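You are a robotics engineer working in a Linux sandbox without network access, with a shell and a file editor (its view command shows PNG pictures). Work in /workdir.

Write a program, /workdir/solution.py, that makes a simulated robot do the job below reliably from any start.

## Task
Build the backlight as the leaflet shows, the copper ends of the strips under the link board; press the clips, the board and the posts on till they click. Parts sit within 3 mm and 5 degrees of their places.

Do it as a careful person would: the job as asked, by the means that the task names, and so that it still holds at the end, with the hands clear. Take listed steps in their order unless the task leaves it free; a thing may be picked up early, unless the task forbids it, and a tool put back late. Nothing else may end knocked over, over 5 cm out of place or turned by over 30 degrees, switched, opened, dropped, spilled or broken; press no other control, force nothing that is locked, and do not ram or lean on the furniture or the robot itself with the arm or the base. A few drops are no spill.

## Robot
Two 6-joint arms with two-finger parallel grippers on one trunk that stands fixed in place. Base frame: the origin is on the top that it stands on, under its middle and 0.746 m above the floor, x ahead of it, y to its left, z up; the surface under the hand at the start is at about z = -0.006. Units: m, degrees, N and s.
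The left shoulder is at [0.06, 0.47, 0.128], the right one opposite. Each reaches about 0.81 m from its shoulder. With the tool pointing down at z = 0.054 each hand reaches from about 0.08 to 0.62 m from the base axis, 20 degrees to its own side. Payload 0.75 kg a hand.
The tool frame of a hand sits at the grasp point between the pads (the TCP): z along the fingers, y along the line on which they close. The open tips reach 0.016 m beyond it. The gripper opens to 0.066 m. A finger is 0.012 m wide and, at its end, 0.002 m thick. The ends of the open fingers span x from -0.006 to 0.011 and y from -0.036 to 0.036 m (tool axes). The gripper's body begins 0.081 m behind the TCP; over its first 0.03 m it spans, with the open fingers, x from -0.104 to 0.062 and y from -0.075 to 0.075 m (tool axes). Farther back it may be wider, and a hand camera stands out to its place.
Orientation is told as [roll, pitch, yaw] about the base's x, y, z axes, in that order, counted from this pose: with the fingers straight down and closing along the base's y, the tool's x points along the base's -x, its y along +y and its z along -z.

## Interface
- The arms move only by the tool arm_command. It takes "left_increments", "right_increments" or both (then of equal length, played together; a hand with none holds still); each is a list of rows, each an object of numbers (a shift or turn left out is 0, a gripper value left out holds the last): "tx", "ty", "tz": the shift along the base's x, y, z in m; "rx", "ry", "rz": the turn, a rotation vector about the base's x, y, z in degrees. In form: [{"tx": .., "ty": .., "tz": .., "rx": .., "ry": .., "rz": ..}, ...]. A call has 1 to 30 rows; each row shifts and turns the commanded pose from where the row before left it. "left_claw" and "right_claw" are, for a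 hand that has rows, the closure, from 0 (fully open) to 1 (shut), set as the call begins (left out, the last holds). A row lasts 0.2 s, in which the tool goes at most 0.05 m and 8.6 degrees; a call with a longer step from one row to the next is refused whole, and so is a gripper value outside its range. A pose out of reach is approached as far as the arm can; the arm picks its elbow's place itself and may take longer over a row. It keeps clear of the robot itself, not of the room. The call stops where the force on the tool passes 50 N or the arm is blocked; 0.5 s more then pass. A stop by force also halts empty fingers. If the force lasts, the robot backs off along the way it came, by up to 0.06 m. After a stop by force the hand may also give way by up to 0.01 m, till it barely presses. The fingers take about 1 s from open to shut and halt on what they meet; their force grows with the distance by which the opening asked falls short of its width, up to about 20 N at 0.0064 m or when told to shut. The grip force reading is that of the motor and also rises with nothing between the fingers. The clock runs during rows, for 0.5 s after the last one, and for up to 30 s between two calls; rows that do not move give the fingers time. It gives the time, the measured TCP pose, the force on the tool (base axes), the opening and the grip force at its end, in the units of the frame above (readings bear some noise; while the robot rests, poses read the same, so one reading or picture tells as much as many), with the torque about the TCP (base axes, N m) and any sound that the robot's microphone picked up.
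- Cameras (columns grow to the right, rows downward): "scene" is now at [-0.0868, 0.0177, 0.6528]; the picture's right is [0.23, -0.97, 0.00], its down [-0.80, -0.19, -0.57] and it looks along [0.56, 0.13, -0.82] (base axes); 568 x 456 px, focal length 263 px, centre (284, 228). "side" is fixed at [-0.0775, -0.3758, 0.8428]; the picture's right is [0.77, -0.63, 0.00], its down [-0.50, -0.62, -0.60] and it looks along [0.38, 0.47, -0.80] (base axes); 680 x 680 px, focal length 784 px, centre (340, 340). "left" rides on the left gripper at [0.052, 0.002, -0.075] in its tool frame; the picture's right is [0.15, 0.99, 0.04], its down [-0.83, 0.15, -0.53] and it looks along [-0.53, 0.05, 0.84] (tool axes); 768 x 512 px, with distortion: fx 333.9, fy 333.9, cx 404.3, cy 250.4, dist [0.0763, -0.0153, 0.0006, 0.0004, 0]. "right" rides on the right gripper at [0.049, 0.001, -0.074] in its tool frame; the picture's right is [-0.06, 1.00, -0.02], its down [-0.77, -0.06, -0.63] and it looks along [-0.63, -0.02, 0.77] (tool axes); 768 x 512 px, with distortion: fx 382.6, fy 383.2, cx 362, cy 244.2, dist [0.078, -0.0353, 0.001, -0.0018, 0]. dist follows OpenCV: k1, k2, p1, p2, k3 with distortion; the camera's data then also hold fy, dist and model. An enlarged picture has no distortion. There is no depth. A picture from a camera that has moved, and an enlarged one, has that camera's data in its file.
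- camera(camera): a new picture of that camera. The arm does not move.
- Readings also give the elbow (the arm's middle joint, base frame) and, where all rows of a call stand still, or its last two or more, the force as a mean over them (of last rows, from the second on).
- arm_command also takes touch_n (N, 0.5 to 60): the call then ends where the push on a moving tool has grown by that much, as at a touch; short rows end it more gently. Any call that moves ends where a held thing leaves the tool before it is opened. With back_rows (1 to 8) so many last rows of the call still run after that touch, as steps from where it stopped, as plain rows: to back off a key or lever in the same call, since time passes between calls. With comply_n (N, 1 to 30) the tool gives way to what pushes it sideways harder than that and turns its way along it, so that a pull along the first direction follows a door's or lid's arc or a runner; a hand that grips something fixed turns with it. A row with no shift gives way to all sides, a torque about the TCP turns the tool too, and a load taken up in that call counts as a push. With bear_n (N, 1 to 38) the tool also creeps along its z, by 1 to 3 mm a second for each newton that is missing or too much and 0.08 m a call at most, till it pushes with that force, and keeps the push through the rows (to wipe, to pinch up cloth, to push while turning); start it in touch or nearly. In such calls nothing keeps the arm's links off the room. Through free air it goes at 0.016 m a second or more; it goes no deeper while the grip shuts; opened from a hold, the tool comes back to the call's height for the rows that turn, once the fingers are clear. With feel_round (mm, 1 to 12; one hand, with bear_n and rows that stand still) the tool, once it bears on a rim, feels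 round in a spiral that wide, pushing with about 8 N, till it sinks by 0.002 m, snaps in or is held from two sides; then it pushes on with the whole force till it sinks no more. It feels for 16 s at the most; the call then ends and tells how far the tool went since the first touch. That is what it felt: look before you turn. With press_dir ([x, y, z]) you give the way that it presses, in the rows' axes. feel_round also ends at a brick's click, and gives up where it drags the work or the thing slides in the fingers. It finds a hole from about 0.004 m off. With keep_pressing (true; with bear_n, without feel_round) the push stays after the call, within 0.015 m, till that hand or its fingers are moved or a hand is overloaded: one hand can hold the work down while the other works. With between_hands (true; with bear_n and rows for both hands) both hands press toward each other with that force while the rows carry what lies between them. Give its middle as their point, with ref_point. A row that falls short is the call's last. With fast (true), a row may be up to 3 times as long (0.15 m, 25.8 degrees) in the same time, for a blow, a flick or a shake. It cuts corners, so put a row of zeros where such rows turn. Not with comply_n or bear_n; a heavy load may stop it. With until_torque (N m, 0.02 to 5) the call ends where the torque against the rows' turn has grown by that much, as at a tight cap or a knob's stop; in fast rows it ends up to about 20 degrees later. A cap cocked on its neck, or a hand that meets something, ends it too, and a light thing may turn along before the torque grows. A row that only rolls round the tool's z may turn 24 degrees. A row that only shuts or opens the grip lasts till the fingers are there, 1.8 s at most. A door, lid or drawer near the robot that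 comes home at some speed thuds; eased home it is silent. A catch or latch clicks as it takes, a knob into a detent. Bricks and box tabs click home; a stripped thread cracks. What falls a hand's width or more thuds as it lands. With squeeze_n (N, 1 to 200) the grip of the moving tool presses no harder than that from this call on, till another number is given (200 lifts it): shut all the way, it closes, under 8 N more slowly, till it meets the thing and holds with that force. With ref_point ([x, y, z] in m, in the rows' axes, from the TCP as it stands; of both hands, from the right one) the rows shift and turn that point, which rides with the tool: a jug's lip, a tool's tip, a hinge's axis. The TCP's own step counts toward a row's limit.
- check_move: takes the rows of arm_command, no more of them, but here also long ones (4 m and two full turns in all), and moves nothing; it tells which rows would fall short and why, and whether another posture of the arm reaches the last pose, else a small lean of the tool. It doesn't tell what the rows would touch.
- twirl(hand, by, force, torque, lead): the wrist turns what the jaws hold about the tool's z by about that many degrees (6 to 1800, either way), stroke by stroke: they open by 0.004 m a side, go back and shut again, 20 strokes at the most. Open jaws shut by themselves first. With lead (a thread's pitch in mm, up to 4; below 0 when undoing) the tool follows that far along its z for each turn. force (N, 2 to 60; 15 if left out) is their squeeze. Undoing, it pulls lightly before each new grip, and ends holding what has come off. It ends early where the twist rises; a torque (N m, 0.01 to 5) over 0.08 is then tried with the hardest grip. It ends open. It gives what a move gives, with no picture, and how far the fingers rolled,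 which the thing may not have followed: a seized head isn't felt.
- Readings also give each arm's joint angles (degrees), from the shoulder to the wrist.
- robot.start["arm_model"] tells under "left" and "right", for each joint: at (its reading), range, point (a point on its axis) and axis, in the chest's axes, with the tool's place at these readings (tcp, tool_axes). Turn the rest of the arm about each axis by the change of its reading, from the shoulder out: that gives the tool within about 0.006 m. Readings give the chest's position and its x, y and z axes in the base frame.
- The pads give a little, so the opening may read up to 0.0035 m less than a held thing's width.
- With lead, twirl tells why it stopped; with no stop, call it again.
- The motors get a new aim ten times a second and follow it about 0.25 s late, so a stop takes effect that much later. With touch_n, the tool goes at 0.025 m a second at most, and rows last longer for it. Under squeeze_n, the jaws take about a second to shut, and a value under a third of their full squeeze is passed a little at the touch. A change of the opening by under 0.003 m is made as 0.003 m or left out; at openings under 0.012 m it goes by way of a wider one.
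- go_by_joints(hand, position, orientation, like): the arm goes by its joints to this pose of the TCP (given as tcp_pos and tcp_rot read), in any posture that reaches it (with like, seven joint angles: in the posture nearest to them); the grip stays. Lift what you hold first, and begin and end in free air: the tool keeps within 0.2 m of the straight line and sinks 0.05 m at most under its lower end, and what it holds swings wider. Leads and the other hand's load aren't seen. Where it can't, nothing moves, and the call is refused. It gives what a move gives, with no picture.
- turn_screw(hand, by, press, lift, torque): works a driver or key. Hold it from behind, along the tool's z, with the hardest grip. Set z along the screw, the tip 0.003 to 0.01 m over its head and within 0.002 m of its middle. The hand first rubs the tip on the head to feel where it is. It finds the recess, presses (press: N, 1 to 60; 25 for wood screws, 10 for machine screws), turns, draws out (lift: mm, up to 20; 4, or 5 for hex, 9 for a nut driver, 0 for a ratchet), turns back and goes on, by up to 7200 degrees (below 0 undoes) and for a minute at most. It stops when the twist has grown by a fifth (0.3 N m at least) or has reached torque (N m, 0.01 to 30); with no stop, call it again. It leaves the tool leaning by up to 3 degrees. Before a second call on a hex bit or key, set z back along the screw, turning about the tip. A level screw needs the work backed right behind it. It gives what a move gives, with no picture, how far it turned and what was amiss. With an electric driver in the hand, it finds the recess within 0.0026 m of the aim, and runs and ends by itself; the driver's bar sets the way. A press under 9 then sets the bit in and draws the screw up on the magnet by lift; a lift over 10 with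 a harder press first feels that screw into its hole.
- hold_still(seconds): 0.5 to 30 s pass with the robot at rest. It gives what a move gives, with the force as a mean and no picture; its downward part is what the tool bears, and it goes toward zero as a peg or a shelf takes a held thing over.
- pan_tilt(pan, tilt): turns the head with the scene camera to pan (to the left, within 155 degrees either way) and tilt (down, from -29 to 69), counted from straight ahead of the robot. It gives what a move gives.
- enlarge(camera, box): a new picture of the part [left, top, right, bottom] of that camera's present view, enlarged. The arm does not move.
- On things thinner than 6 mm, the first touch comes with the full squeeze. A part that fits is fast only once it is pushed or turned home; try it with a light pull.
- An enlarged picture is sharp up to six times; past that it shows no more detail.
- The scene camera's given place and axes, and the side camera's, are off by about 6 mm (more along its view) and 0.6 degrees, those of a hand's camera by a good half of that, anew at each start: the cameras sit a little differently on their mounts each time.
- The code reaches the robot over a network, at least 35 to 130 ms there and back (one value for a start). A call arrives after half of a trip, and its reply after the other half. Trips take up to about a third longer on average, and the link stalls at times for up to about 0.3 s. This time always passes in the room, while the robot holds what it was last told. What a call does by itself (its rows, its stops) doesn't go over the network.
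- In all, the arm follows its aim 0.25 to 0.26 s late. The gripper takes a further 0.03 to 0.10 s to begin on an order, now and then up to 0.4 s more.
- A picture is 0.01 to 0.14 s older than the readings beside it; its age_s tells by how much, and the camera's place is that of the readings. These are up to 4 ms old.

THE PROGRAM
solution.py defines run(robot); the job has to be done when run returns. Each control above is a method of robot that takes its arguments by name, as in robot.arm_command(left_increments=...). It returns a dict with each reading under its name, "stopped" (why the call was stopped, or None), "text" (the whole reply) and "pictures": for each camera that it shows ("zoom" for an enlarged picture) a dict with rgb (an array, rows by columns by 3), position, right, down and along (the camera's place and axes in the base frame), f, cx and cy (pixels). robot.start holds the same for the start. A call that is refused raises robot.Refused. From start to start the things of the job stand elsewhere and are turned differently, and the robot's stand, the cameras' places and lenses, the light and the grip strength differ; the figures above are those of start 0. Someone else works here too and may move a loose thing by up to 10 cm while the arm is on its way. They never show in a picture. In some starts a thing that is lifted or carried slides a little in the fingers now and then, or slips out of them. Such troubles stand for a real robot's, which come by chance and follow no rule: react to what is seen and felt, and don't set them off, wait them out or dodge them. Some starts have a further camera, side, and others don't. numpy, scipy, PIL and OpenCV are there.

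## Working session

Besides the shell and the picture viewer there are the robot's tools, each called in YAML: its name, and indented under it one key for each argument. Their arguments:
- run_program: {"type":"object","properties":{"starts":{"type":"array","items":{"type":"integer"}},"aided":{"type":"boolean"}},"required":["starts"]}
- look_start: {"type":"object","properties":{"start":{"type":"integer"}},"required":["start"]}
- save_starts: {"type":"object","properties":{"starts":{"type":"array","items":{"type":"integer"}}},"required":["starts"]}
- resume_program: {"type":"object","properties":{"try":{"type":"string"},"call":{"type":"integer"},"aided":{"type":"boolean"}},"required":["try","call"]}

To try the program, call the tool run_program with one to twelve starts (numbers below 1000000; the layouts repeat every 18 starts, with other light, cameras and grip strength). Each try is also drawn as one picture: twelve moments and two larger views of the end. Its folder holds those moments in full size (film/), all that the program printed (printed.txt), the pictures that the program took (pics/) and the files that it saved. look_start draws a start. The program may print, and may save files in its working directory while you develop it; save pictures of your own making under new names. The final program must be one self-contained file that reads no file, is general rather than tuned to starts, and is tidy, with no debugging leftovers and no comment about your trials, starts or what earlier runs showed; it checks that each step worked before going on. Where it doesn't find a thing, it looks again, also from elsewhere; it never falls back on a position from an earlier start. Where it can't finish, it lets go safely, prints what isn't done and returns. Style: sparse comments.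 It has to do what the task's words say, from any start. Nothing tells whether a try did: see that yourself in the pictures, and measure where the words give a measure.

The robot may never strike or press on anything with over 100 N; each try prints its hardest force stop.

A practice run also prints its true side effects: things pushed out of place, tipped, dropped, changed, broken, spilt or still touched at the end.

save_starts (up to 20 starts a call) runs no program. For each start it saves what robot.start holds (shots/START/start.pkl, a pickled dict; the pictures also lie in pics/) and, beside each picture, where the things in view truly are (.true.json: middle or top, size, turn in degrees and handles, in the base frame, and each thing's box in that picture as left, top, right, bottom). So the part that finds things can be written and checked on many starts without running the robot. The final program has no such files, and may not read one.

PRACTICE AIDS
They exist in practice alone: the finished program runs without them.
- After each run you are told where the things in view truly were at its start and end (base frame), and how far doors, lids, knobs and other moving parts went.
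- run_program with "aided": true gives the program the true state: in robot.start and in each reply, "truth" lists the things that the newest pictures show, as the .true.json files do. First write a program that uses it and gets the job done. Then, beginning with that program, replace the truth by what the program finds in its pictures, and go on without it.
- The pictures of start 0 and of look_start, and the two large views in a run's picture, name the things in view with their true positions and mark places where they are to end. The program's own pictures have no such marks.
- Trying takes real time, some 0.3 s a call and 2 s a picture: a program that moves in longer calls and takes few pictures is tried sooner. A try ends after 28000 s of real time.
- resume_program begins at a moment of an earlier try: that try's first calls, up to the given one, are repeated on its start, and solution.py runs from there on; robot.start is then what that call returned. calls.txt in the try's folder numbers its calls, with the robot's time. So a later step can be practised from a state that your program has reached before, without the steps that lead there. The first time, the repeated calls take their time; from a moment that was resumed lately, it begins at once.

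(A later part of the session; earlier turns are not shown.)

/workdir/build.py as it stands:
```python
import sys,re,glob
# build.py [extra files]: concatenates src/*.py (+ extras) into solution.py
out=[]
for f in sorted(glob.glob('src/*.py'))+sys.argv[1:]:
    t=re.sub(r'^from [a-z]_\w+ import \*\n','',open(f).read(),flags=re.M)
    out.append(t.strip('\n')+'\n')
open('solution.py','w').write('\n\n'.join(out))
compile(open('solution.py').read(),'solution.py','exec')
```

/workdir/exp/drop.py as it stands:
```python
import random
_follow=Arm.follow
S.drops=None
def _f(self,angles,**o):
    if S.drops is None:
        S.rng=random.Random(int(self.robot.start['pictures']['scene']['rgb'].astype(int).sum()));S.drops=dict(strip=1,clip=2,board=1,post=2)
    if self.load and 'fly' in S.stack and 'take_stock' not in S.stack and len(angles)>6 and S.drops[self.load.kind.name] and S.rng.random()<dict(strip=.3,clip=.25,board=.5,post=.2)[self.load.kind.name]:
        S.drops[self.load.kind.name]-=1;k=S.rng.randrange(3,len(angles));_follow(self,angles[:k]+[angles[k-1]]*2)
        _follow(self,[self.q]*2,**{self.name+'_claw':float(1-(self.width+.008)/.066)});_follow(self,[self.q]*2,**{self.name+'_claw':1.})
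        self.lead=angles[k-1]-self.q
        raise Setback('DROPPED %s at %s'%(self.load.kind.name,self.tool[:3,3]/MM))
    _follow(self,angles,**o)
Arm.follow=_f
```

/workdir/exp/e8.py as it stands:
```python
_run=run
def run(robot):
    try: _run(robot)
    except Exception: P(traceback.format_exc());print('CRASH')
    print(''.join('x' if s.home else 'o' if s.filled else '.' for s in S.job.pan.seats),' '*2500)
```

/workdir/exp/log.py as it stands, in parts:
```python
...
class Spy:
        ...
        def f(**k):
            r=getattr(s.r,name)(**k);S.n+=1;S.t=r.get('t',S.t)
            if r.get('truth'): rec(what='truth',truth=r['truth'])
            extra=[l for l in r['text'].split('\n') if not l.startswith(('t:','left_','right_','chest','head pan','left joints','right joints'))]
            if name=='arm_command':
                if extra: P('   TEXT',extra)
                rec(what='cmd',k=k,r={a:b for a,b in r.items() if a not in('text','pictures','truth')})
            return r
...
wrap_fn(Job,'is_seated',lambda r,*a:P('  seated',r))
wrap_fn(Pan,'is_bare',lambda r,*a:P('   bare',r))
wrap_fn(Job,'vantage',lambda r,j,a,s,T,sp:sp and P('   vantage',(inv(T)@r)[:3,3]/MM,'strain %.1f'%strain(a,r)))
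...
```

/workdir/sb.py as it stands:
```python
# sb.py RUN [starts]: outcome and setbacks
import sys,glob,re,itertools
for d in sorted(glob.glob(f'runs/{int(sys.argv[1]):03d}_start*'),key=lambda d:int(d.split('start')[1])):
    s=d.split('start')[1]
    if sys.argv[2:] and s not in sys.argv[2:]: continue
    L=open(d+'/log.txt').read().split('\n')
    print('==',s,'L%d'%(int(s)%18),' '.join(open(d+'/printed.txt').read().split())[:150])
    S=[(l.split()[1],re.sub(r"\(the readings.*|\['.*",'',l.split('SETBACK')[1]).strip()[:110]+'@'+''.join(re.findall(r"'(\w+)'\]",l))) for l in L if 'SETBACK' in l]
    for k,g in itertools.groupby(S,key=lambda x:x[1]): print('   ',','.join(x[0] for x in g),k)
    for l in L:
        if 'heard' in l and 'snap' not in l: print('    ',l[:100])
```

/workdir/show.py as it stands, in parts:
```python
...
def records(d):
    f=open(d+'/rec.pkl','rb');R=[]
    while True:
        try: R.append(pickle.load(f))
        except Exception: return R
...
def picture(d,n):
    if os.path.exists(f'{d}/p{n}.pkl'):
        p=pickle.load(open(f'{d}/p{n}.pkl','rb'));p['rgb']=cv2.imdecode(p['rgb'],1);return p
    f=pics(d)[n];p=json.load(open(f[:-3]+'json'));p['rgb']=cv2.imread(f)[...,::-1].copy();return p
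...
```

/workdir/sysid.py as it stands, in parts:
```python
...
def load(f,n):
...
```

run_program:
  starts: [54,55,56,57,58,60,62,63]

```text
start 54: the program ran to its end; ended at 8 s after 5 calls; force stops 0; side effects: none; picture: runs/015_start54/film.png
truly, at the start (base frame, m): backlight pan middle [0.283, 0.109, 0.008], turned -154.0 degrees; backlight strip middle [0.348, 0.429, 0.012], turned -176.0 degrees; backlight strip middle [0.346, 0.385, 0.012], turned -173.0 degrees; backlight strip middle [0.367, 0.33, 0.012], turned -163.0 degrees; black strip clip middle [0.254, -0.13, 0.006], turned 130.0 degrees; black strip clip middle [0.273, -0.177, 0.006], turned 80.0 degrees; black strip clip middle [0.218, -0.197, 0.006], turned -140.0 degrees; black strip clip middle [0.33, -0.144, 0.006], turned -161.0 degrees; black strip clip middle [0.301, -0.179, 0.006], turned 114.0 degrees; black strip clip middle [0.319, -0.219, 0.006], turned -1.0 degrees; white diffuser post middle [0.363, -0.164, 0.013], turned 87.0 degrees; white diffuser post middle [0.352, -0.193, 0.013], turned -118.0 degrees; white diffuser post middle [0.344, -0.231, 0.013], turned 166.0 degrees; white diffuser post middle [0.431, -0.231, 0.005], turned -23.0 degrees; white diffuser post middle [0.396, -0.193, 0.005], turned 13.0 degrees; green link board middle [0.304, -0.271, 0.01], turned 73.0 degrees
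truly, at the end (base frame, m): backlight pan middle [0.283, 0.109, 0.008], turned -154.0 degrees; backlight strip middle [0.348, 0.429, 0.012], turned -176.0 degrees; backlight strip middle [0.346, 0.385, 0.012], turned -173.0 degrees; backlight strip middle [0.367, 0.33, 0.012], turned -163.0 degrees; black strip clip middle [0.254, -0.13, 0.006], turned 130.0 degrees; black strip clip middle [0.273, -0.177, 0.006], turned 80.0 degrees; black strip clip middle [0.218, -0.197, 0.006], turned -140.0 degrees; black strip clip middle [0.33, -0.144, 0.006], turned -161.0 degrees; black strip clip middle [0.301, -0.179, 0.006], turned 114.0 degrees; black strip clip middle [0.319, -0.219, 0.006], turned -1.0 degrees; white diffuser post middle [0.363, -0.164, 0.013], turned 87.0 degrees; white diffuser post middle [0.352, -0.193, 0.013], turned -118.0 degrees; white diffuser post middle [0.344, -0.231, 0.013], turned 166.0 degrees; white diffuser post middle [0.431, -0.231, 0.005], turned -23.0 degrees; white diffuser post middle [0.396, -0.193, 0.005], turned 13.0 degrees; green link board middle [0.304, -0.271, 0.01], turned 73.0 degrees

start 55: the program ran to its end; ended at 8 s after 5 calls; force stops 0; side effects: none; picture: runs/015_start55/film.png
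truly, at the start (base frame, m): backlight pan middle [0.292, 0.069, 0.006], turned -96.0 degrees; backlight strip middle [0.334, 0.392, 0.011], turned 175.0 degrees; backlight strip middle [0.333, 0.341, 0.011], turned 179.0 degrees; backlight strip middle [0.363, 0.297, 0.011], turned -178.0 degrees; black strip clip middle [0.178, -0.193, 0.004], turned 51.0 degrees; black strip clip middle [0.201, -0.329, 0.004], turned -77.0 degrees; black strip clip middle [0.257, -0.275, 0.004], turned -58.0 degrees; black strip clip middle [0.181, -0.308, 0.004], turned 140.0 degrees; black strip clip middle [0.273, -0.25, 0.004], turned 166.0 degrees; black strip clip middle [0.158, -0.324, 0.004], turned -113.0 degrees; white diffuser post middle [0.198, -0.244, 0.004], turned -77.0 degrees; white diffuser post middle [0.222, -0.184, 0.004], turned -90.0 degrees; white diffuser post middle [0.251, -0.312, 0.004], turned 175.0 degrees; white diffuser post middle [0.281, -0.365, 0.0], turned -64.0 degrees; white diffuser post middle [0.406, -0.33, 0.0], turned -78.0 degrees; green link board middle [0.246, -0.146, 0.001], turned -94.0 degrees
truly, at the end (base frame, m): backlight pan middle [0.292, 0.069, 0.006], turned -96.0 degrees; backlight strip middle [0.334, 0.392, 0.011], turned 175.0 degrees; backlight strip middle [0.333, 0.341, 0.011], turned 179.0 degrees; backlight strip middle [0.363, 0.297, 0.011], turned -178.0 degrees; black strip clip middle [0.178, -0.193, 0.004], turned 51.0 degrees; black strip clip middle [0.201, -0.329, 0.004], turned -77.0 degrees; black strip clip middle [0.257, -0.275, 0.004], turned -58.0 degrees; black strip clip middle [0.181, -0.308, 0.004], turned 140.0 degrees; black strip clip middle [0.273, -0.25, 0.004], turned 166.0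 degrees; black strip clip middle [0.158, -0.324, 0.004], turned -113.0 degrees; white diffuser post middle [0.198, -0.244, 0.004], turned -77.0 degrees; white diffuser post middle [0.222, -0.184, 0.004], turned -90.0 degrees; white diffuser post middle [0.251, -0.312, 0.004], turned 175.0 degrees; white diffuser post middle [0.281, -0.365, 0.0], turned -64.0 degrees; white diffuser post middle [0.406, -0.33, 0.0], turned -78.0 degrees; green link board middle [0.246, -0.146, 0.001], turned -94.0 degrees

start 56: the program ran to its end; ended at 8 s after 5 calls; force stops 0; side effects: none; picture: runs/015_start56/film.png
truly, at the start (base frame, m): backlight pan middle [0.312, 0.112, 0.01], turned 2.0 degrees; backlight strip middle [0.31, 0.503, 0.016], turned 179.0 degrees; backlight strip middle [0.352, 0.433, 0.016], turned 175.0 degrees; backlight strip middle [0.351, 0.387, 0.016], turned 0.0 degrees; black strip clip middle [0.228, -0.198, 0.009], turned 89.0 degrees; black strip clip middle [0.251, -0.158, 0.009], turned 65.0 degrees; black strip clip middle [0.24, -0.051, 0.005], turned 48.0 degrees; black strip clip middle [0.35, -0.101, 0.009], turned 139.0 degrees; black strip clip middle [0.328, -0.138, 0.009], turned -176.0 degrees; black strip clip middle [0.268, -0.112, 0.009], turned 162.0 degrees; white diffuser post middle [0.305, -0.197, 0.008], turned -180.0 degrees; white diffuser post middle [0.386, -0.131, 0.015], turned -7.0 degrees; white diffuser post middle [0.385, -0.195, 0.015], turned 112.0 degrees; white diffuser post middle [0.428, -0.203, 0.008], turned -70.0 degrees; white diffuser post middle [0.455, -0.094, 0.008], turned -62.0 degrees; green link board middle [0.341, -0.243, 0.01], turned -96.0 degrees
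truly, at the end (base frame, m): backlight pan middle [0.312, 0.112, 0.01], turned 2.0 degrees; backlight strip middle [0.31, 0.503, 0.016], turned 179.0 degrees; backlight strip middle [0.352, 0.433, 0.016], turned 175.0 degrees; backlight strip middle [0.351, 0.387, 0.016], turned 0.0 degrees; black strip clip middle [0.228, -0.198, 0.009], turned 89.0 degrees; black strip clip middle [0.251, -0.158, 0.009], turned 65.0 degrees; black strip clip middle [0.24, -0.051, 0.005], turned 48.0 degrees; black strip clip middle [0.35, -0.101, 0.009], turned 139.0 degrees; black strip clip middle [0.328, -0.138, 0.009], turned -176.0 degrees; black strip clip middle [0.268, -0.112, 0.009], turned 162.0 degrees; white diffuser post middle [0.305, -0.197, 0.008], turned -180.0 degrees; white diffuser post middle [0.386, -0.131, 0.015], turned -7.0 degrees; white diffuser post middle [0.385, -0.195, 0.015], turned 112.0 degrees; white diffuser post middle [0.428, -0.203, 0.008], turned -70.0 degrees; white diffuser post middle [0.455, -0.094, 0.008], turned -62.0 degrees; green link board middle [0.341, -0.243, 0.01], turned -96.0 degrees

start 57: the program ran to its end; ended at 8 s after 5 calls; force stops 0; side effects: none; picture: runs/015_start57/film.png
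truly, at the start (base frame, m): backlight pan middle [0.329, 0.098, 0.01], turned -95.0 degrees; backlight strip middle [0.376, 0.408, 0.016], turned -180.0 degrees; backlight strip middle [0.382, 0.366, 0.016], turned 175.0 degrees; backlight strip middle [0.382, 0.331, 0.016], turned 176.0 degrees; black strip clip middle [0.197, -0.186, 0.009], turned -12.0 degrees; black strip clip middle [0.207, -0.108, 0.005], turned 136.0 degrees; black strip clip middle [0.238, -0.192, 0.009], turned -50.0 degrees; black strip clip middle [0.259, -0.104, 0.005], turned 117.0 degrees; black strip clip middle [0.312, -0.123, 0.005], turned 12.0 degrees; black strip clip middle [0.255, -0.277, 0.009], turned -66.0 degrees; white diffuser post middle [0.332, -0.2, 0.015], turned 39.0 degrees; white diffuser post middle [0.226, -0.234, 0.009], turned 169.0 degrees; white diffuser post middle [0.179, -0.271, 0.009], turned 116.0 degrees; white diffuser post middle [0.374, -0.324, 0.009], turned -77.0 degrees; white diffuser post middle [0.485, -0.226, 0.004], turned -116.0 degrees; green link board middle [0.273, -0.322, 0.013], turned 79.0 degrees
truly, at the end (base frame, m): backlight pan middle [0.329, 0.098, 0.01], turned -95.0 degrees; backlight strip middle [0.376, 0.408, 0.016], turned -180.0 degrees; backlight strip middle [0.382, 0.366, 0.016], turned 175.0 degrees; backlight strip middle [0.382, 0.331, 0.016], turned 176.0 degrees; black strip clip middle [0.197, -0.186, 0.009], turned -12.0 degrees; black strip clip middle [0.207, -0.108, 0.005], turned 136.0 degrees; black strip clip middle [0.238, -0.192, 0.009], turned -50.0 degrees; black strip clip middle [0.259, -0.104, 0.005], turned 117.0 degrees; black strip clip middle [0.312, -0.123, 0.005], turned 12.0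 degrees; black strip clip middle [0.255, -0.277, 0.009], turned -66.0 degrees; white diffuser post middle [0.332, -0.2, 0.015], turned 39.0 degrees; white diffuser post middle [0.226, -0.234, 0.009], turned 169.0 degrees; white diffuser post middle [0.179, -0.271, 0.009], turned 116.0 degrees; white diffuser post middle [0.374, -0.324, 0.009], turned -77.0 degrees; white diffuser post middle [0.485, -0.226, 0.004], turned -116.0 degrees; green link board middle [0.273, -0.322, 0.013], turned 79.0 degrees

start 58: the program ran to its end; ended at 9 s after 5 calls; force stops 0; side effects: none; picture: runs/015_start58/film.png
truly, at the start (base frame, m): backlight pan middle [0.299, 0.13, 0.009], turned -5.0 degrees; backlight strip middle [0.34, 0.46, 0.014], turned -174.0 degrees; backlight strip middle [0.328, 0.413, 0.014], turned 180.0 degrees; backlight strip middle [0.324, 0.36, 0.014], turned 175.0 degrees; black strip clip middle [0.302, -0.056, 0.003], turned -110.0 degrees; black strip clip middle [0.291, -0.172, 0.007], turned 116.0 degrees; black strip clip middle [0.215, -0.188, 0.007], turned -80.0 degrees; black strip clip middle [0.309, -0.129, 0.007], turned -47.0 degrees; black strip clip middle [0.327, -0.153, 0.007], turned -73.0 degrees; black strip clip middle [0.197, -0.235, 0.007], turned 144.0 degrees; white diffuser post middle [0.258, -0.153, 0.006], turned 178.0 degrees; white diffuser post middle [0.255, -0.049, 0.002], turned -58.0 degrees; white diffuser post middle [0.359, -0.187, 0.013], turned 112.0 degrees; white diffuser post middle [0.206, -0.085, 0.007], turned 8.0 degrees; white diffuser post middle [0.424, -0.185, 0.006], turned 1.0 degrees; green link board middle [0.31, -0.229, 0.011], turned 91.0 degrees
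truly, at the end (base frame, m): backlight pan middle [0.299, 0.13, 0.009], turned -5.0 degrees; backlight strip middle [0.34, 0.46, 0.014], turned -174.0 degrees; backlight strip middle [0.328, 0.413, 0.014], turned 180.0 degrees; backlight strip middle [0.324, 0.36, 0.014], turned 175.0 degrees; black strip clip middle [0.302, -0.056, 0.003], turned -110.0 degrees; black strip clip middle [0.291, -0.172, 0.007], turned 116.0 degrees; black strip clip middle [0.215, -0.188, 0.007], turned -80.0 degrees; black strip clip middle [0.309, -0.129, 0.007], turned -47.0 degrees; black strip clip middle [0.327, -0.153, 0.007], turned -73.0 degrees; black strip clip middle [0.197, -0.235, 0.007], turned 144.0 degrees; white diffuser post middle [0.258, -0.153, 0.006], turned 178.0 degrees; white diffuser post middle [0.255, -0.049, 0.002], turned -58.0 degrees; white diffuser post middle [0.359, -0.187, 0.013], turned 112.0 degrees; white diffuser post middle [0.206, -0.085, 0.007], turned 8.0 degrees; white diffuser post middle [0.424, -0.185, 0.006], turned 1.0 degrees; green link board middle [0.31, -0.229, 0.011], turned 91.0 degrees

start 60: the program ran to its end; ended at 9 s after 5 calls; force stops 0; side effects: none; picture: runs/015_start60/film.png
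truly, at the start (base frame, m): backlight pan middle [0.311, 0.097, 0.011], turned -85.0 degrees; backlight strip middle [0.343, 0.457, 0.018], turned -174.0 degrees; backlight strip middle [0.325, 0.41, 0.018], turned -175.0 degrees; backlight strip middle [0.322, 0.356, 0.018], turned 177.0 degrees; black strip clip middle [0.299, -0.194, 0.01], turned -56.0 degrees; black strip clip middle [0.43, -0.314, 0.01], turned 3.0 degrees; black strip clip middle [0.275, -0.097, 0.01], turned 120.0 degrees; black strip clip middle [0.219, -0.109, 0.006], turned -54.0 degrees; black strip clip middle [0.259, -0.225, 0.01], turned 68.0 degrees; black strip clip middle [0.294, -0.279, 0.01], turned 63.0 degrees; white diffuser post middle [0.346, -0.31, 0.009], turned -119.0 degrees; white diffuser post middle [0.336, -0.217, 0.009], turned -176.0 degrees; white diffuser post middle [0.368, -0.201, 0.009], turned 26.0 degrees; white diffuser post middle [0.479, -0.235, 0.006], turned -89.0 degrees; white diffuser post middle [0.331, -0.181, 0.009], turned -122.0 degrees; green link board middle [0.425, -0.222, 0.014], turned 171.0 degrees
truly, at the end (base frame, m): backlight pan middle [0.311, 0.097, 0.011], turned -85.0 degrees; backlight strip middle [0.343, 0.457, 0.018], turned -174.0 degrees; backlight strip middle [0.325, 0.41, 0.018], turned -175.0 degrees; backlight strip middle [0.322, 0.356, 0.018], turned 177.0 degrees; black strip clip middle [0.299, -0.194, 0.01], turned -56.0 degrees; black strip clip middle [0.43, -0.314, 0.01], turned 3.0 degrees; black strip clip middle [0.275, -0.097, 0.01], turned 120.0 degrees; black strip clip middle [0.219, -0.109, 0.006], turned -54.0 degrees; black strip clip middle [0.259, -0.225, 0.01], turned 68.0 degrees;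 black strip clip middle [0.294, -0.279, 0.01], turned 63.0 degrees; white diffuser post middle [0.346, -0.31, 0.009], turned -119.0 degrees; white diffuser post middle [0.336, -0.217, 0.009], turned -176.0 degrees; white diffuser post middle [0.368, -0.201, 0.009], turned 26.0 degrees; white diffuser post middle [0.479, -0.235, 0.006], turned -89.0 degrees; white diffuser post middle [0.331, -0.181, 0.009], turned -122.0 degrees; green link board middle [0.425, -0.222, 0.014], turned 171.0 degrees

start 62: the program ran to its end; ended at 9 s after 5 calls; force stops 0; side effects: none; picture: runs/015_start62/film.png
truly, at the start (base frame, m): backlight pan middle [0.31, 0.085, 0.004], turned -94.0 degrees; backlight strip middle [0.395, 0.43, 0.01], turned 165.0 degrees; backlight strip middle [0.376, 0.377, 0.01], turned 169.0 degrees; backlight strip middle [0.39, 0.324, 0.01], turned 177.0 degrees; black strip clip middle [0.265, -0.194, 0.002], turned -5.0 degrees; black strip clip middle [0.252, -0.17, 0.002], turned 49.0 degrees; black strip clip middle [0.356, -0.171, 0.002], turned 82.0 degrees; black strip clip middle [0.332, -0.206, 0.002], turned -167.0 degrees; black strip clip middle [0.217, -0.235, 0.002], turned 113.0 degrees; black strip clip middle [0.302, -0.221, 0.002], turned 174.0 degrees; white diffuser post middle [0.238, -0.107, -0.002], turned -20.0 degrees; white diffuser post middle [0.318, -0.145, 0.002], turned -83.0 degrees; white diffuser post middle [0.228, -0.279, 0.002], turned -121.0 degrees; white diffuser post middle [0.441, -0.16, 0.002], turned 82.0 degrees; white diffuser post middle [0.463, -0.126, -0.002], turned -41.0 degrees; green link board middle [0.328, -0.265, 0.006], turned 73.0 degrees
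truly, at the end (base frame, m): backlight pan middle [0.31, 0.085, 0.004], turned -94.0 degrees; backlight strip middle [0.395, 0.43, 0.01], turned 165.0 degrees; backlight strip middle [0.376, 0.377, 0.01], turned 169.0 degrees; backlight strip middle [0.39, 0.324, 0.01], turned 177.0 degrees; black strip clip middle [0.265, -0.194, 0.002], turned -5.0 degrees; black strip clip middle [0.252, -0.17, 0.002], turned 49.0 degrees; black strip clip middle [0.356, -0.171, 0.002], turned 82.0 degrees; black strip clip middle [0.332, -0.206, 0.002], turned -167.0 degrees; black strip clip middle [0.217, -0.235, 0.002], turned 113.0 degrees; black strip clip middle [0.302, -0.221, 0.002], turned 174.0 degrees; white diffuser post middle [0.238, -0.107, -0.002], turned -20.0 degrees; white diffuser post middle [0.318, -0.145, 0.002], turned -83.0 degrees; white diffuser post middle [0.228, -0.279, 0.002], turned -121.0 degrees; white diffuser post middle [0.441, -0.16, 0.002], turned 82.0 degrees; white diffuser post middle [0.463, -0.126, -0.002], turned -41.0 degrees; green link board middle [0.328, -0.265, 0.006], turned 73.0 degrees

start 63: the program ran to its end; ended at 8 s after 5 calls; force stops 0; side effects: none; picture: runs/015_start63/film.png
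truly, at the start (base frame, m): backlight pan middle [0.349, 0.131, 0.009], turned -81.0 degrees; backlight strip middle [0.318, 0.472, 0.015], turned -174.0 degrees; backlight strip middle [0.34, 0.426, 0.015], turned -172.0 degrees; backlight strip middle [0.339, 0.363, 0.015], turned -179.0 degrees; black strip clip middle [0.315, -0.135, 0.007], turned 179.0 degrees; black strip clip middle [0.363, -0.224, 0.007], turned -151.0 degrees; black strip clip middle [0.3, -0.242, 0.007], turned 77.0 degrees; black strip clip middle [0.367, -0.146, 0.007], turned 7.0 degrees; black strip clip middle [0.343, -0.166, 0.007], turned 135.0 degrees; black strip clip middle [0.261, -0.081, 0.003], turned -142.0 degrees; white diffuser post middle [0.39, -0.196, 0.007], turned 107.0 degrees; white diffuser post middle [0.418, -0.171, 0.014], turned -147.0 degrees; white diffuser post middle [0.289, -0.155, 0.007], turned 5.0 degrees; white diffuser post middle [0.354, -0.286, 0.007], turned -29.0 degrees; white diffuser post middle [0.289, -0.217, 0.007], turned -59.0 degrees; green link board middle [0.397, -0.248, 0.012], turned 104.0 degrees
truly, at the end (base frame, m): backlight pan middle [0.349, 0.131, 0.009], turned -81.0 degrees; backlight strip middle [0.318, 0.472, 0.015], turned -174.0 degrees; backlight strip middle [0.34, 0.426, 0.015], turned -172.0 degrees; backlight strip middle [0.339, 0.363, 0.015], turned -179.0 degrees; black strip clip middle [0.315, -0.135, 0.007], turned 179.0 degrees; black strip clip middle [0.363, -0.224, 0.007], turned -151.0 degrees; black strip clip middle [0.3, -0.242, 0.007], turned 77.0 degrees; black strip clip middle [0.367, -0.146, 0.007], turned 7.0 degrees; black strip clip middle [0.343, -0.166, 0.007], turned 135.0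 degrees; black strip clip middle [0.261, -0.081, 0.003], turned -142.0 degrees; white diffuser post middle [0.39, -0.196, 0.007], turned 107.0 degrees; white diffuser post middle [0.418, -0.171, 0.014], turned -147.0 degrees; white diffuser post middle [0.289, -0.155, 0.007], turned 5.0 degrees; white diffuser post middle [0.354, -0.286, 0.007], turned -29.0 degrees; white diffuser post middle [0.289, -0.217, 0.007], turned -59.0 degrees; green link board middle [0.397, -0.248, 0.012], turned 104.0 degrees
```

```bash
cd /workdir && tail -8 runs/015_start54/log.txt
```

```text
  File "solution.py", line 899, in find_pan
    if seat.pins and not seat.presses and self.pan.is_bare(view, T, seat, unseen=False):
                                          ~~~~~~~~~~~~~~~~^^^^^^^^^^^^^^^^^^^^^^^^^^^^^
  File "solution.py", line 1690, in g
    if after: after(r,*a,**k)
              ~~~~~^^^^^^^^^^
TypeError: <lambda>() got an unexpected keyword argument 'unseen'
```

save_starts:
  starts: [36]

```text
shots/36: start.pkl, pics/000_scene.true.json, pics/000_right.true.json, pics/000_left.true.json, pics/000_side.true.json
```

```bash
cd /workdir && sed -i "s/wrap_fn(Pan,'is_bare',lambda r,\*a:P('   bare',r))/wrap_fn(Pan,'is_bare',lambda r,*a,**k:k or P('   bare',r))/" exp/e8.py && cat > smoke.py <<'EOF'
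# replays run 014/36 against solution.py; only crashes matter
import os,sys,pickle,glob,json,cv2,numpy as np,importlib.util,time
from show import records,picture,pics
d='/workdir/runs/014_start36';R=records(d);cmd={r['n']:r['r'] for r in R if r['what']=='cmd'};cam={r['n']:r.get('arm','scene') for r in R if r['what'] in('look','scene')}
LIM=int(sys.argv[1]) if sys.argv[1:] else 200
class Rb:
    start=pickle.load(open('/workdir/shots/36/start.pkl','rb'));n=0;k=0
    class Refused(Exception): pass
    def tick(s):
        s.k+=1
        if s.k>LIM: raise s.Refused('end of replay at %d'%s.n)
    def arm_command(s,**k):
        s.tick()
        if s.n+1 in cmd: s.n+=1
        return dict(cmd[max(n for n in cmd if n<=s.n)],text='')
    def pan_tilt(s,**k): s.n+=1;return dict(text='')
    def camera(s,**k):
        s.n+=1;f=sorted(glob.glob(d+'/pics/*_scene.png'))[-1];p=json.load(open(f[:-3]+'json'));p['rgb']=cv2.imread(f)[...,::-1].copy();return dict(text='',pictures=dict(scene=p))
    def enlarge(s,camera,box):
        s.tick();c=[n for n in cam if n>s.n and n<s.n+12 and cam[n]==camera]
        if c: s.n=c[0]
        return dict(text='',pictures=dict(zoom=picture(d,max(n for n in cam if n<=s.n and cam[n]==camera))))
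os.makedirs('/tmp/smoke',exist_ok=True);os.chdir('/tmp/smoke')
sp=importlib.util.spec_from_file_location('sol','/workdir/solution.py');m=importlib.util.module_from_spec(sp);sp.loader.exec_module(m);m.run(Rb())
EOF
python3 build.py exp/log.py exp/e8.py && time python3 smoke.py 200 | cut -c1-200; grep -A12 Traceback /tmp/smoke/log.txt | tail; python3 build.py exp/log.py exp/e8.py exp/drop.py && python3 smoke.py 150 | cut -c1-200;  grep "SETBACK\|Error" /tmp/smoke/log.txt | cut -c1-120 | head
```

```text
CRASH
...............                                                                                                                                                                                         
         ~~~~^^^^^^^
  File "/workdir/solution.py", line 1651, in run
    job.build()
    ~~~~~~~~~^^
  File "/workdir/solution.py", line 1628, in build
    self.begin()
    ~~~~~~~~~~^^
  File "/workdir/solution.py", line 1688, in g
    try: r=f(*a,**k)
           ~^^^^^^^^
CRASH
...............                                                                                                                                                                                         
TypeError: <lambda>() got an unexpected keyword argument 'unseen'
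real	0m0.482s
user	0m0.641s
sys	0m0.048s
```

```bash
cd /workdir && grep -n is_bare exp/log.py exp/e8.py; sed -i "s/wrap_fn(Pan,'is_bare',lambda r,\*a:P('   bare',r))/wrap_fn(Pan,'is_bare',lambda r,*a,**k:k or P('   bare',r))/" exp/log.py; python3 build.py exp/log.py exp/e8.py && time python3 smoke.py 200 | cut -c1-150; grep  Error /tmp/smoke/log.txt | tail; python3 build.py exp/log.py exp/e8.py exp/drop.py && python3 smoke.py 150 | cut -c1-150;  grep "SETBACK\|Error" /tmp/smoke/log.txt | cut -c1-120 | head
```

```text
exp/log.py:56:wrap_fn(Pan,'is_bare',lambda r,*a:P('   bare',r))
Not fitted: 6 x clip, 1 x board, 5 x post, because end of replay at 202.
The right hand is not clear, because end of replay at 202.
xxx.....o......                                                                                                                                       
Not fitted: 3 x strip, 6 x clip, 1 x board, 5 x post, because the pan is not to be seen.
...............                                                                                                                                       
 107  66 SETBACK DROPPED strip at [334.4 69.4 51.0] ['add', 'fit', 'approach', 'fly', 'travel']
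 107  72 SETBACK the pan is not to be seen ['take_stock', 'survey']
 107  78 SETBACK the pan is not to be seen ['take_stock', 'survey']
 107  84 SETBACK the pan is not to be seen ['take_stock', 'survey']
 107  90 SETBACK the pan is not to be seen ['take_stock', 'survey']
 107  96 SETBACK the pan is not to be seen ['take_stock', 'survey']
 107 102 SETBACK the pan is not to be seen ['take_stock', 'survey']
 107 108 SETBACK the pan is not to be seen ['take_stock', 'survey']
 107 114 SETBACK the pan is not to be seen ['take_stock', 'survey']
 107 120 SETBACK the pan is not to be seen ['take_stock', 'survey']
real	0m14.135s
user	0m13.:00s
sys	0m0.380s
```

run_program:
  starts: [54,55,56,57,58,60,62,63]

```text
start 54: the program ran to its end; ended at 1096 s after 764 calls; force stops 0; side effects: none; picture: runs/017_start54/film.png
truly, at the start (base frame, m): backlight pan middle [0.283, 0.109, 0.008], turned -154.0 degrees; backlight strip middle [0.348, 0.429, 0.012], turned -176.0 degrees; backlight strip middle [0.346, 0.385, 0.012], turned -173.0 degrees; backlight strip middle [0.367, 0.33, 0.012], turned -163.0 degrees; black strip clip middle [0.254, -0.13, 0.006], turned 130.0 degrees; black strip clip middle [0.273, -0.177, 0.006], turned 80.0 degrees; black strip clip middle [0.218, -0.197, 0.006], turned -140.0 degrees; black strip clip middle [0.33, -0.144, 0.006], turned -161.0 degrees; black strip clip middle [0.301, -0.179, 0.006], turned 114.0 degrees; black strip clip middle [0.319, -0.219, 0.006], turned -1.0 degrees; white diffuser post middle [0.363, -0.164, 0.013], turned 87.0 degrees; white diffuser post middle [0.352, -0.193, 0.013], turned -118.0 degrees; white diffuser post middle [0.344, -0.231, 0.013], turned 166.0 degrees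; white diffuser post middle [0.431, -0.231, 0.005], turned -23.0 degrees; white diffuser post middle [0.396, -0.193, 0.005], turned 13.0 degrees; green link board middle [0.304, -0.271, 0.01], turned 73.0 degrees
truly, at the end (base frame, m): backlight pan middle [0.279, 0.137, 0.008], turned -147.0 degrees; backlight strip middle [0.232, 0.158, 0.016], turned -56.0 degrees; backlight strip middle [0.239, 0.194, 0.013], turned -147.0 degrees; backlight strip middle [0.316, 0.077, 0.013], turned -147.0 degrees; black strip clip middle [0.254, -0.13, 0.006], turned 130.0 degrees; black strip clip middle [0.273, -0.177, 0.006], turned 80.0 degrees; black strip clip middle [0.218, -0.197, 0.006], turned -140.0 degrees; black strip clip middle [0.33, -0.144, 0.006], turned -161.0 degrees; black strip clip middle [0.301, -0.179, 0.006], turned 114.0 degrees; black strip clip middle [0.319, -0.219, 0.006], turned -1.0 degrees; white diffuser post middle [0.363, -0.164, 0.013], turned 87.0 degrees; white diffuser post middle [0.352, -0.193, 0.013], turned -118.0 degrees; white diffuser post middle [0.344, -0.231, 0.013], turned 166.0 degrees; white diffuser post middle [0.431, -0.231, 0.005], turned -23.0 degrees; white diffuser post middle [0.396, -0.193, 0.005], turned 13.0 degrees; green link board middle [0.304, -0.271, 0.01], turned 73.0 degrees

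start 55: the program ran to its end; ended at 1554 s after 894 calls; force stops 0; side effects: none; picture: runs/017_start55/film.png
truly, at the start (base frame, m): backlight pan middle [0.292, 0.069, 0.006], turned -96.0 degrees; backlight strip middle [0.334, 0.392, 0.011], turned 175.0 degrees; backlight strip middle [0.333, 0.341, 0.011], turned 179.0 degrees; backlight strip middle [0.363, 0.297, 0.011], turned -178.0 degrees; black strip clip middle [0.178, -0.193, 0.004], turned 51.0 degrees; black strip clip middle [0.201, -0.329, 0.004], turned -77.0 degrees; black strip clip middle [0.257, -0.275, 0.004], turned -58.0 degrees; black strip clip middle [0.181, -0.308, 0.004], turned 140.0 degrees; black strip clip middle [0.273, -0.25, 0.004], turned 166.0 degrees; black strip clip middle [0.158, -0.324, 0.004], turned -113.0 degrees; white diffuser post middle [0.198, -0.244, 0.004], turned -77.0 degrees; white diffuser post middle [0.222, -0.184, 0.004], turned -90.0 degrees; white diffuser post middle [0.251, -0.312, 0.004], turned 175.0 degrees; white diffuser post middle [0.281, -0.365, 0.0], turned -64.0 degrees; white diffuser post middle [0.406, -0.33, 0.0], turned -78.0 degrees; green link board middle [0.246, -0.146, 0.001], turned -94.0 degrees
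truly, at the end (base frame, m): backlight pan middle [0.292, 0.07, 0.006], turned -96.0 degrees; backlight strip middle [0.358, 0.062, 0.011], turned -96.0 degrees; backlight strip middle [0.291, 0.068, 0.011], turned -95.0 degrees; backlight strip middle [0.224, 0.075, 0.011], turned -95.0 degrees; black strip clip middle [0.23, 0.137, 0.016], turned 113.0 degrees; black strip clip middle [0.298, 0.131, 0.016], turned -51.0 degrees; black strip clip middle [0.351, -0.019, 0.016], turned -141.0 degrees; black strip clip middle [0.284, -0.012, 0.016], turned 141.0 degrees; black strip clip middle [0.217, -0.005, 0.016], turned 10.0 degrees; black strip clip middle [0.365, 0.124, 0.016], turned -131.0 degrees; white diffuser post middle [0.26, 0.093, 0.014], turned 61.0 degrees; white diffuser post middle [0.331, 0.127, 0.014], turned 140.0 degrees; white diffuser post middle [0.252, 0.012, 0.014], turned -33.0 degrees; white diffuser post middle [0.323, 0.046, 0.014], turned -36.0 degrees; white diffuser post middle [0.316, -0.036, 0.014], turned 94.0 degrees; green link board middle [0.305, 0.202, 0.02], turned 85.0 degrees

start 56: the program ran to its end; ended at 1413 s after 827 calls; force stops 0; side effects: none; picture: runs/017_start56/film.png
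truly, at the start (base frame, m): backlight pan middle [0.312, 0.112, 0.01], turned 2.0 degrees; backlight strip middle [0.31, 0.503, 0.016], turned 179.0 degrees; backlight strip middle [0.352, 0.433, 0.016], turned 175.0 degrees; backlight strip middle [0.351, 0.387, 0.016], turned 0.0 degrees; black strip clip middle [0.228, -0.198, 0.009], turned 89.0 degrees; black strip clip middle [0.251, -0.158, 0.009], turned 65.0 degrees; black strip clip middle [0.24, -0.051, 0.005], turned 48.0 degrees; black strip clip middle [0.35, -0.101, 0.009], turned 139.0 degrees; black strip clip middle [0.328, -0.138, 0.009], turned -176.0 degrees; black strip clip middle [0.268, -0.112, 0.009], turned 162.0 degrees; white diffuser post middle [0.305, -0.197, 0.008], turned -180.0 degrees; white diffuser post middle [0.386, -0.131, 0.015], turned -7.0 degrees; white diffuser post middle [0.385, -0.195, 0.015], turned 112.0 degrees; white diffuser post middle [0.428, -0.203, 0.008], turned -70.0 degrees; white diffuser post middle [0.455, -0.094, 0.008], turned -62.0 degrees; green link board middle [0.341, -0.243, 0.01], turned -96.0 degrees
truly, at the end (base frame, m): backlight pan middle [0.312, 0.112, 0.01], turned 2.0 degrees; backlight strip middle [0.312, 0.129, 0.009], turned 2.0 degrees; backlight strip middle [0.313, 0.111, 0.015], turned 2.0 degrees; backlight strip middle [0.315, 0.05, 0.015], turned 2.0 degrees; black strip clip middle [0.228, -0.198, 0.009], turned 89.0 degrees; black strip clip middle [0.251, -0.158, 0.009], turned 65.0 degrees; black strip clip middle [0.24, -0.051, 0.005], turned 48.0 degrees; black strip clip middle [0.35, -0.101, 0.009], turned 139.0 degrees; black strip clip middle [0.328, -0.138, 0.009], turned -176.0 degrees; black strip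 clip middle [0.268, -0.112, 0.009], turned 162.0 degrees; white diffuser post middle [0.305, -0.197, 0.008], turned -180.0 degrees; white diffuser post middle [0.386, -0.131, 0.015], turned -7.0 degrees; white diffuser post middle [0.385, -0.195, 0.015], turned 112.0 degrees; white diffuser post middle [0.428, -0.203, 0.008], turned -70.0 degrees; white diffuser post middle [0.455, -0.094, 0.008], turned -62.0 degrees; green link board middle [0.341, -0.243, 0.01], turned -96.0 degrees

start 57: the program ran to its end; ended at 1772 s after 1103 calls; force stops 0; side effects: none; picture: runs/017_start57/film.png
truly, at the start (base frame, m): backlight pan middle [0.329, 0.098, 0.01], turned -95.0 degrees; backlight strip middle [0.376, 0.408, 0.016], turned -180.0 degrees; backlight strip middle [0.382, 0.366, 0.016], turned 175.0 degrees; backlight strip middle [0.382, 0.331, 0.016], turned 176.0 degrees; black strip clip middle [0.197, -0.186, 0.009], turned -12.0 degrees; black strip clip middle [0.207, -0.108, 0.005], turned 136.0 degrees; black strip clip middle [0.238, -0.192, 0.009], turned -50.0 degrees; black strip clip middle [0.259, -0.104, 0.005], turned 117.0 degrees; black strip clip middle [0.312, -0.123, 0.005], turned 12.0 degrees; black strip clip middle [0.255, -0.277, 0.009], turned -66.0 degrees; white diffuser post middle [0.332, -0.2, 0.015], turned 39.0 degrees; white diffuser post middle [0.226, -0.234, 0.009], turned 169.0 degrees; white diffuser post middle [0.179, -0.271, 0.009], turned 116.0 degrees; white diffuser post middle [0.374, -0.324, 0.009], turned -77.0 degrees; white diffuser post middle [0.485, -0.226, 0.004], turned -116.0 degrees; green link board middle [0.273, -0.322, 0.013], turned 79.0 degrees
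truly, at the end (base frame, m): backlight pan middle [0.247, 0.076, 0.01], turned -97.0 degrees; backlight strip middle [0.183, 0.082, 0.015], turned -97.0 degrees; backlight strip middle [0.247, 0.074, 0.015], turned -97.0 degrees; backlight strip middle [0.311, 0.066, 0.015], turned -97.0 degrees; black strip clip middle [0.19, 0.142, 0.02], turned 160.0 degrees; black strip clip middle [0.238, -0.001, 0.02], turned -7.0 degrees; black strip clip middle [0.254, 0.134, 0.02], turned 119.0 degrees; black strip clip middle [0.318, 0.126, 0.02], turned -133.0 degrees; black strip clip middle [0.174, 0.006, 0.02], turned 142.0 degrees; black strip clip middle [0.301, -0.009, 0.02], turned -162.0 degrees; white diffuser post middle [0.208, 0.022, 0.018], turned -107.0 degrees; white diffuser post middle [0.286, 0.13, 0.018], turned 0.0 degrees; white diffuser post middle [0.267, -0.025, 0.018], turned 9.0 degrees; white diffuser post middle [0.218, 0.099, 0.018], turned 3.0 degrees; white diffuser post middle [0.277, 0.053, 0.018], turned -25.0 degrees; green link board middle [0.262, 0.201, 0.024], turned 83.0 degrees

start 58: the program ran to its end; ended at 1520 s after 859 calls; force stops 0; side effects: none; picture: runs/017_start58/film.png
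truly, at the start (base frame, m): backlight pan middle [0.299, 0.13, 0.009], turned -5.0 degrees; backlight strip middle [0.34, 0.46, 0.014], turned -174.0 degrees; backlight strip middle [0.328, 0.413, 0.014], turned 180.0 degrees; backlight strip middle [0.324, 0.36, 0.014], turned 175.0 degrees; black strip clip middle [0.302, -0.056, 0.003], turned -110.0 degrees; black strip clip middle [0.291, -0.172, 0.007], turned 116.0 degrees; black strip clip middle [0.215, -0.188, 0.007], turned -80.0 degrees; black strip clip middle [0.309, -0.129, 0.007], turned -47.0 degrees; black strip clip middle [0.327, -0.153, 0.007], turned -73.0 degrees; black strip clip middle [0.197, -0.235, 0.007], turned 144.0 degrees; white diffuser post middle [0.258, -0.153, 0.006], turned 178.0 degrees; white diffuser post middle [0.255, -0.049, 0.002], turned -58.0 degrees; white diffuser post middle [0.359, -0.187, 0.013], turned 112.0 degrees; white diffuser post middle [0.206, -0.085, 0.007], turned 8.0 degrees; white diffuser post middle [0.424, -0.185, 0.006], turned 1.0 degrees; green link board middle [0.31, -0.229, 0.011], turned 91.0 degrees
truly, at the end (base frame, m): backlight pan middle [0.298, 0.131, 0.009], turned -6.0 degrees; backlight strip middle [0.293, 0.065, 0.014], turned -6.0 degrees; backlight strip middle [0.308, 0.197, 0.014], turned -6.0 degrees; backlight strip middle [0.301, 0.131, 0.014], turned -6.0 degrees; black strip clip middle [0.386, 0.19, 0.018], turned 154.0 degrees; black strip clip middle [0.238, 0.137, 0.018], turned -84.0 degrees; black strip clip middle [0.245, 0.204, 0.018], turned 80.0 degrees; black strip clip middle [0.379, 0.123, 0.018], turned -53.0 degrees; black strip clip middle [0.231, 0.071, 0.018], turned 161.0 degrees; black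 strip clip middle [0.372, 0.056, 0.018], turned 139.0 degrees; white diffuser post middle [0.356, 0.092, 0.017], turned -116.0 degrees; white diffuser post middle [0.241, 0.171, 0.017], turned -71.0 degrees; white diffuser post middle [0.403, 0.154, 0.017], turned 119.0 degrees; white diffuser post middle [0.275, 0.1, 0.017], turned -155.0 degrees; white diffuser post middle [0.322, 0.162, 0.017], turned 58.0 degrees; green link board middle [0.167, 0.144, 0.023], turned -6.0 degrees

start 60: the program ran to its end; ended at 1068 s after 593 calls; force stops 0; side effects: none; picture: runs/017_start60/film.png
truly, at the start (base frame, m): backlight pan middle [0.311, 0.097, 0.011], turned -85.0 degrees; backlight strip middle [0.343, 0.457, 0.018], turned -174.0 degrees; backlight strip middle [0.325, 0.41, 0.018], turned -175.0 degrees; backlight strip middle [0.322, 0.356, 0.018], turned 177.0 degrees; black strip clip middle [0.299, -0.194, 0.01], turned -56.0 degrees; black strip clip middle [0.43, -0.314, 0.01], turned 3.0 degrees; black strip clip middle [0.275, -0.097, 0.01], turned 120.0 degrees; black strip clip middle [0.219, -0.109, 0.006], turned -54.0 degrees; black strip clip middle [0.259, -0.225, 0.01], turned 68.0 degrees; black strip clip middle [0.294, -0.279, 0.01], turned 63.0 degrees; white diffuser post middle [0.346, -0.31, 0.009], turned -119.0 degrees; white diffuser post middle [0.336, -0.217, 0.009], turned -176.0 degrees; white diffuser post middle [0.368, -0.201, 0.009], turned 26.0 degrees; white diffuser post middle [0.479, -0.235, 0.006], turned -89.0 degrees; white diffuser post middle [0.331, -0.181, 0.009], turned -122.0 degrees; green link board middle [0.425, -0.222, 0.014], turned 171.0 degrees
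truly, at the end (base frame, m): backlight pan middle [0.305, 0.098, 0.011], turned -87.0 degrees; backlight strip middle [0.245, 0.093, 0.016], turned -87.0 degrees; backlight strip middle [0.306, 0.096, 0.016], turned -87.0 degrees; backlight strip middle [0.367, 0.099, 0.016], turned -87.0 degrees; black strip clip middle [0.363, 0.157, 0.02], turned -10.0 degrees; black strip clip middle [0.43, -0.314, 0.01], turned 3.0 degrees; black strip clip middle [0.27, -0.038, 0.012], turned 147.0 degrees; black strip clip middle [0.31, 0.024, 0.02], turned -142.0 degrees; black strip clip middle [0.249, 0.021, 0.02], turned -79.0 degrees; black strip clip middle [0.241, 0.15, 0.02], turned -109.0 degrees; white diffuser post middle [0.347, -0.312, 0.009], turned -60.0 degrees; white diffuser post middle [0.335, -0.219, 0.009], turned -113.0 degrees; white diffuser post middle [0.369, -0.198, 0.009], turned 73.0 degrees; white diffuser post middle [0.479, -0.235, 0.006], turned -89.0 degrees; white diffuser post middle [0.329, -0.18, 0.009], turned 171.0 degrees; green link board middle [0.425, -0.222, 0.014], turned 171.0 degrees

start 62: the program ran to its end; ended at 2251 s after 1323 calls; force stops 0; side effects: none; picture: runs/017_start62/film.png
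truly, at the start (base frame, m): backlight pan middle [0.31, 0.085, 0.004], turned -94.0 degrees; backlight strip middle [0.395, 0.43, 0.01], turned 165.0 degrees; backlight strip middle [0.376, 0.377, 0.01], turned 169.0 degrees; backlight strip middle [0.39, 0.324, 0.01], turned 177.0 degrees; black strip clip middle [0.265, -0.194, 0.002], turned -5.0 degrees; black strip clip middle [0.252, -0.17, 0.002], turned 49.0 degrees; black strip clip middle [0.356, -0.171, 0.002], turned 82.0 degrees; black strip clip middle [0.332, -0.206, 0.002], turned -167.0 degrees; black strip clip middle [0.217, -0.235, 0.002], turned 113.0 degrees; black strip clip middle [0.302, -0.221, 0.002], turned 174.0 degrees; white diffuser post middle [0.238, -0.107, -0.002], turned -20.0 degrees; white diffuser post middle [0.318, -0.145, 0.002], turned -83.0 degrees; white diffuser post middle [0.228, -0.279, 0.002], turned -121.0 degrees; white diffuser post middle [0.441, -0.16, 0.002], turned 82.0 degrees; white diffuser post middle [0.463, -0.126, -0.002], turned -41.0 degrees; green link board middle [0.328, -0.265, 0.006], turned 73.0 degrees
truly, at the end (base frame, m): backlight pan middle [0.333, 0.072, 0.004], turned -97.0 degrees; backlight strip middle [0.333, 0.07, 0.009], turned -97.0 degrees; backlight strip middle [0.266, 0.078, 0.009], turned -97.0 degrees; backlight strip middle [0.4, 0.062, 0.009], turned -97.0 degrees; black strip clip middle [0.39, -0.017, 0.014], turned -103.0 degrees; black strip clip middle [0.257, -0.001, 0.014], turned 175.0 degrees; black strip clip middle [0.34, 0.132, 0.014], turned 174.0 degrees; black strip clip middle [0.274, 0.14, 0.014], turned -80.0 degrees; black strip clip middle [0.407, 0.124, 0.014], turned 150.0 degrees; black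 strip clip middle [0.324, -0.009, 0.014], turned 74.0 degrees; white diffuser post middle [0.374, 0.128, 0.012], turned 30.0 degrees; white diffuser post middle [0.293, 0.015, 0.012], turned -130.0 degrees; white diffuser post middle [0.355, -0.033, 0.012], turned 103.0 degrees; white diffuser post middle [0.302, 0.096, 0.012], turned -69.0 degrees; white diffuser post middle [0.364, 0.048, 0.012], turned -60.0 degrees; green link board middle [0.349, 0.203, 0.018], turned 83.0 degrees

start 63: the program ran to its end; ended at 2142 s after 1463 calls; force stops 0; side effects: none; picture: runs/017_start63/film.png
truly, at the start (base frame, m): backlight pan middle [0.349, 0.131, 0.009], turned -81.0 degrees; backlight strip middle [0.318, 0.472, 0.015], turned -174.0 degrees; backlight strip middle [0.34, 0.426, 0.015], turned -172.0 degrees; backlight strip middle [0.339, 0.363, 0.015], turned -179.0 degrees; black strip clip middle [0.315, -0.135, 0.007], turned 179.0 degrees; black strip clip middle [0.363, -0.224, 0.007], turned -151.0 degrees; black strip clip middle [0.3, -0.242, 0.007], turned 77.0 degrees; black strip clip middle [0.367, -0.146, 0.007], turned 7.0 degrees; black strip clip middle [0.343, -0.166, 0.007], turned 135.0 degrees; black strip clip middle [0.261, -0.081, 0.003], turned -142.0 degrees; white diffuser post middle [0.39, -0.196, 0.007], turned 107.0 degrees; white diffuser post middle [0.418, -0.171, 0.014], turned -147.0 degrees; white diffuser post middle [0.289, -0.155, 0.007], turned 5.0 degrees; white diffuser post middle [0.354, -0.286, 0.007], turned -29.0 degrees; white diffuser post middle [0.289, -0.217, 0.007], turned -59.0 degrees; green link board middle [0.397, -0.248, 0.012], turned 104.0 degrees
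truly, at the end (base frame, m): backlight pan middle [0.349, 0.131, 0.009], turned -81.0 degrees; backlight strip middle [0.281, 0.119, 0.015], turned -81.0 degrees; backlight strip middle [0.35, 0.129, 0.015], turned -81.0 degrees; backlight strip middle [0.418, 0.14, 0.015], turned -81.0 degrees; black strip clip middle [0.408, 0.205, 0.02], turned -129.0 degrees; black strip clip middle [0.271, 0.183, 0.02], turned 125.0 degrees; black strip clip middle [0.026, 0.113, 0.003], turned -71.0 degrees; black strip clip middle [0.339, 0.194, 0.02], turned 110.0 degrees; black strip clip middle [0.293, 0.037, 0.02], turned -16.0 degrees; black strip clip middle [0.431, 0.059, 0.02], turned -87.0 degrees; white diffuser post middle [0.392, -0.194, 0.007], turned 40.0 degrees; white diffuser post middle [0.418, -0.171, 0.014], turned -147.0 degrees; white diffuser post middle [0.289, -0.152, 0.007], turned 86.0 degrees; white diffuser post middle [0.354, -0.287, 0.007], turned -83.0 degrees; white diffuser post middle [0.288, -0.22, 0.007], turned -104.0 degrees; green link board middle [0.397, -0.248, 0.012], turned 104.0 degrees
```

```bash
cd /workdir; python3 sb.py 16 | cut -c1-130
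```

```text
(no output)
```

```bash
cd /workdir; cp -r src src_v6; python3 sb.py 17 | cut -c1-110
```

```text
== 54 L0 Not fitted: 1 x strip, 6 x clip, 1 x board, 5 x post, because no loose strip is to be found. x.x.....
    95 DROPPED strip at [261.4 57.0 49.1]@travel
    181,226 the strip does not go onto its pins@fit
    294,361,428,495,562,629,696,763 no loose strip is to be found@hunt
== 55 L1 xxxxxxxxxxxxxxx
    90 DROPPED strip at [293.9 221.0 60.6]@travel
    204 DROPPED clip at [191.7 -166.2 63.9]@travel
    223 DROPPED clip at [344.1 -34.6 54.2]@travel
    530 DROPPED post at [333.3 -299.2 67.5]@travel
    595 DROPPED post at [412.1 -338.9 63.4]@travel
    752 the fingers did not get the post@take
== 56 L2 Not fitted: 1 x strip, 6 x clip, 1 x board, 5 x post, because no loose strip is to be found. xx......
    64 DROPPED strip at [338.0 265.9 56.0]@travel
    133 the strip is not where it was seen@take
    210,287,364,441,518,595,672,749,826 no loose strip is to be found@hunt
== 57 L3 xxxxxxxxxxxxxxx
    11 the pan is not where it was@sight
    173 DROPPED clip at [229.1 -47.8 63.0]@travel
    193,212,230,252,276 the fingers did not get the clip@take
    382 DROPPED clip at [242.8 -8.1 56.4]@travel
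    765 DROPPED post at [265.2 -25.0 59.0]@travel
    867 something covers the pins for a post@fit
== 58 L4 xxxxxxxxxxxxxxx
    45 the pan is not where it was@sight
    399 DROPPED board at [151.2 -21.6 59.0]@travel
    478 DROPPED post at [244.3 -81.9 66.5]@travel
    782 DROPPED post at [123.0 -28.0 25.6]@travel
== 60 L6 Not fitted: 2 x clip, 1 x board, 5 x post, because the fingers did not get the clip. xxxx.xxx.......
    64 DROPPED strip at [338.6 310.4 58.9]@travel
    145,165 the fingers did not get the strip@take
    223 DROPPED clip at [298.0 -222.5 63.1]@travel
    381 DROPPED clip at [245.3 -43.1 65.3]@travel
    405,430,459,481,503,523,544,567,592 the fingers did not get the clip@take
== 62 L8 xxxxxxxxxxxxxxx
    208 DROPPED clip at [330.2 -166.8 67.4]@travel
    324 DROPPED clip at [221.6 -240.6 66.2]@travel
    573 DROPPED board at [330.9 -267.8 71.7]@travel
    666 DROPPED post at [328.9 143.2 61.3]@travel
    702,723 the fingers did not get the post@take
    732,741 the post is not where it was seen@take
    780 the fingers did not get the post@take
    789 the post is not where it was seen@take
    887 DROPPED post at [122.2 -95.3 41.8]@travel
    1151,1190,1227 the fingers did not get the post@take
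== 63 L9 Not fitted: 1 x clip, 1 x board, 5 x post, because no loose clip is to be found. xxxxxxx.x......
    39 the pan is not where it was@sight
    295 DROPPED clip at [223.2 121.6 73.2]@travel
    345 DROPPED clip at [292.7 168.8 71.4]@travel
    526 a pin is not where it was@aim
    661,750,839,928,1017,1106,1195,1284,1373,1462 no loose clip is to be found@hunt
```

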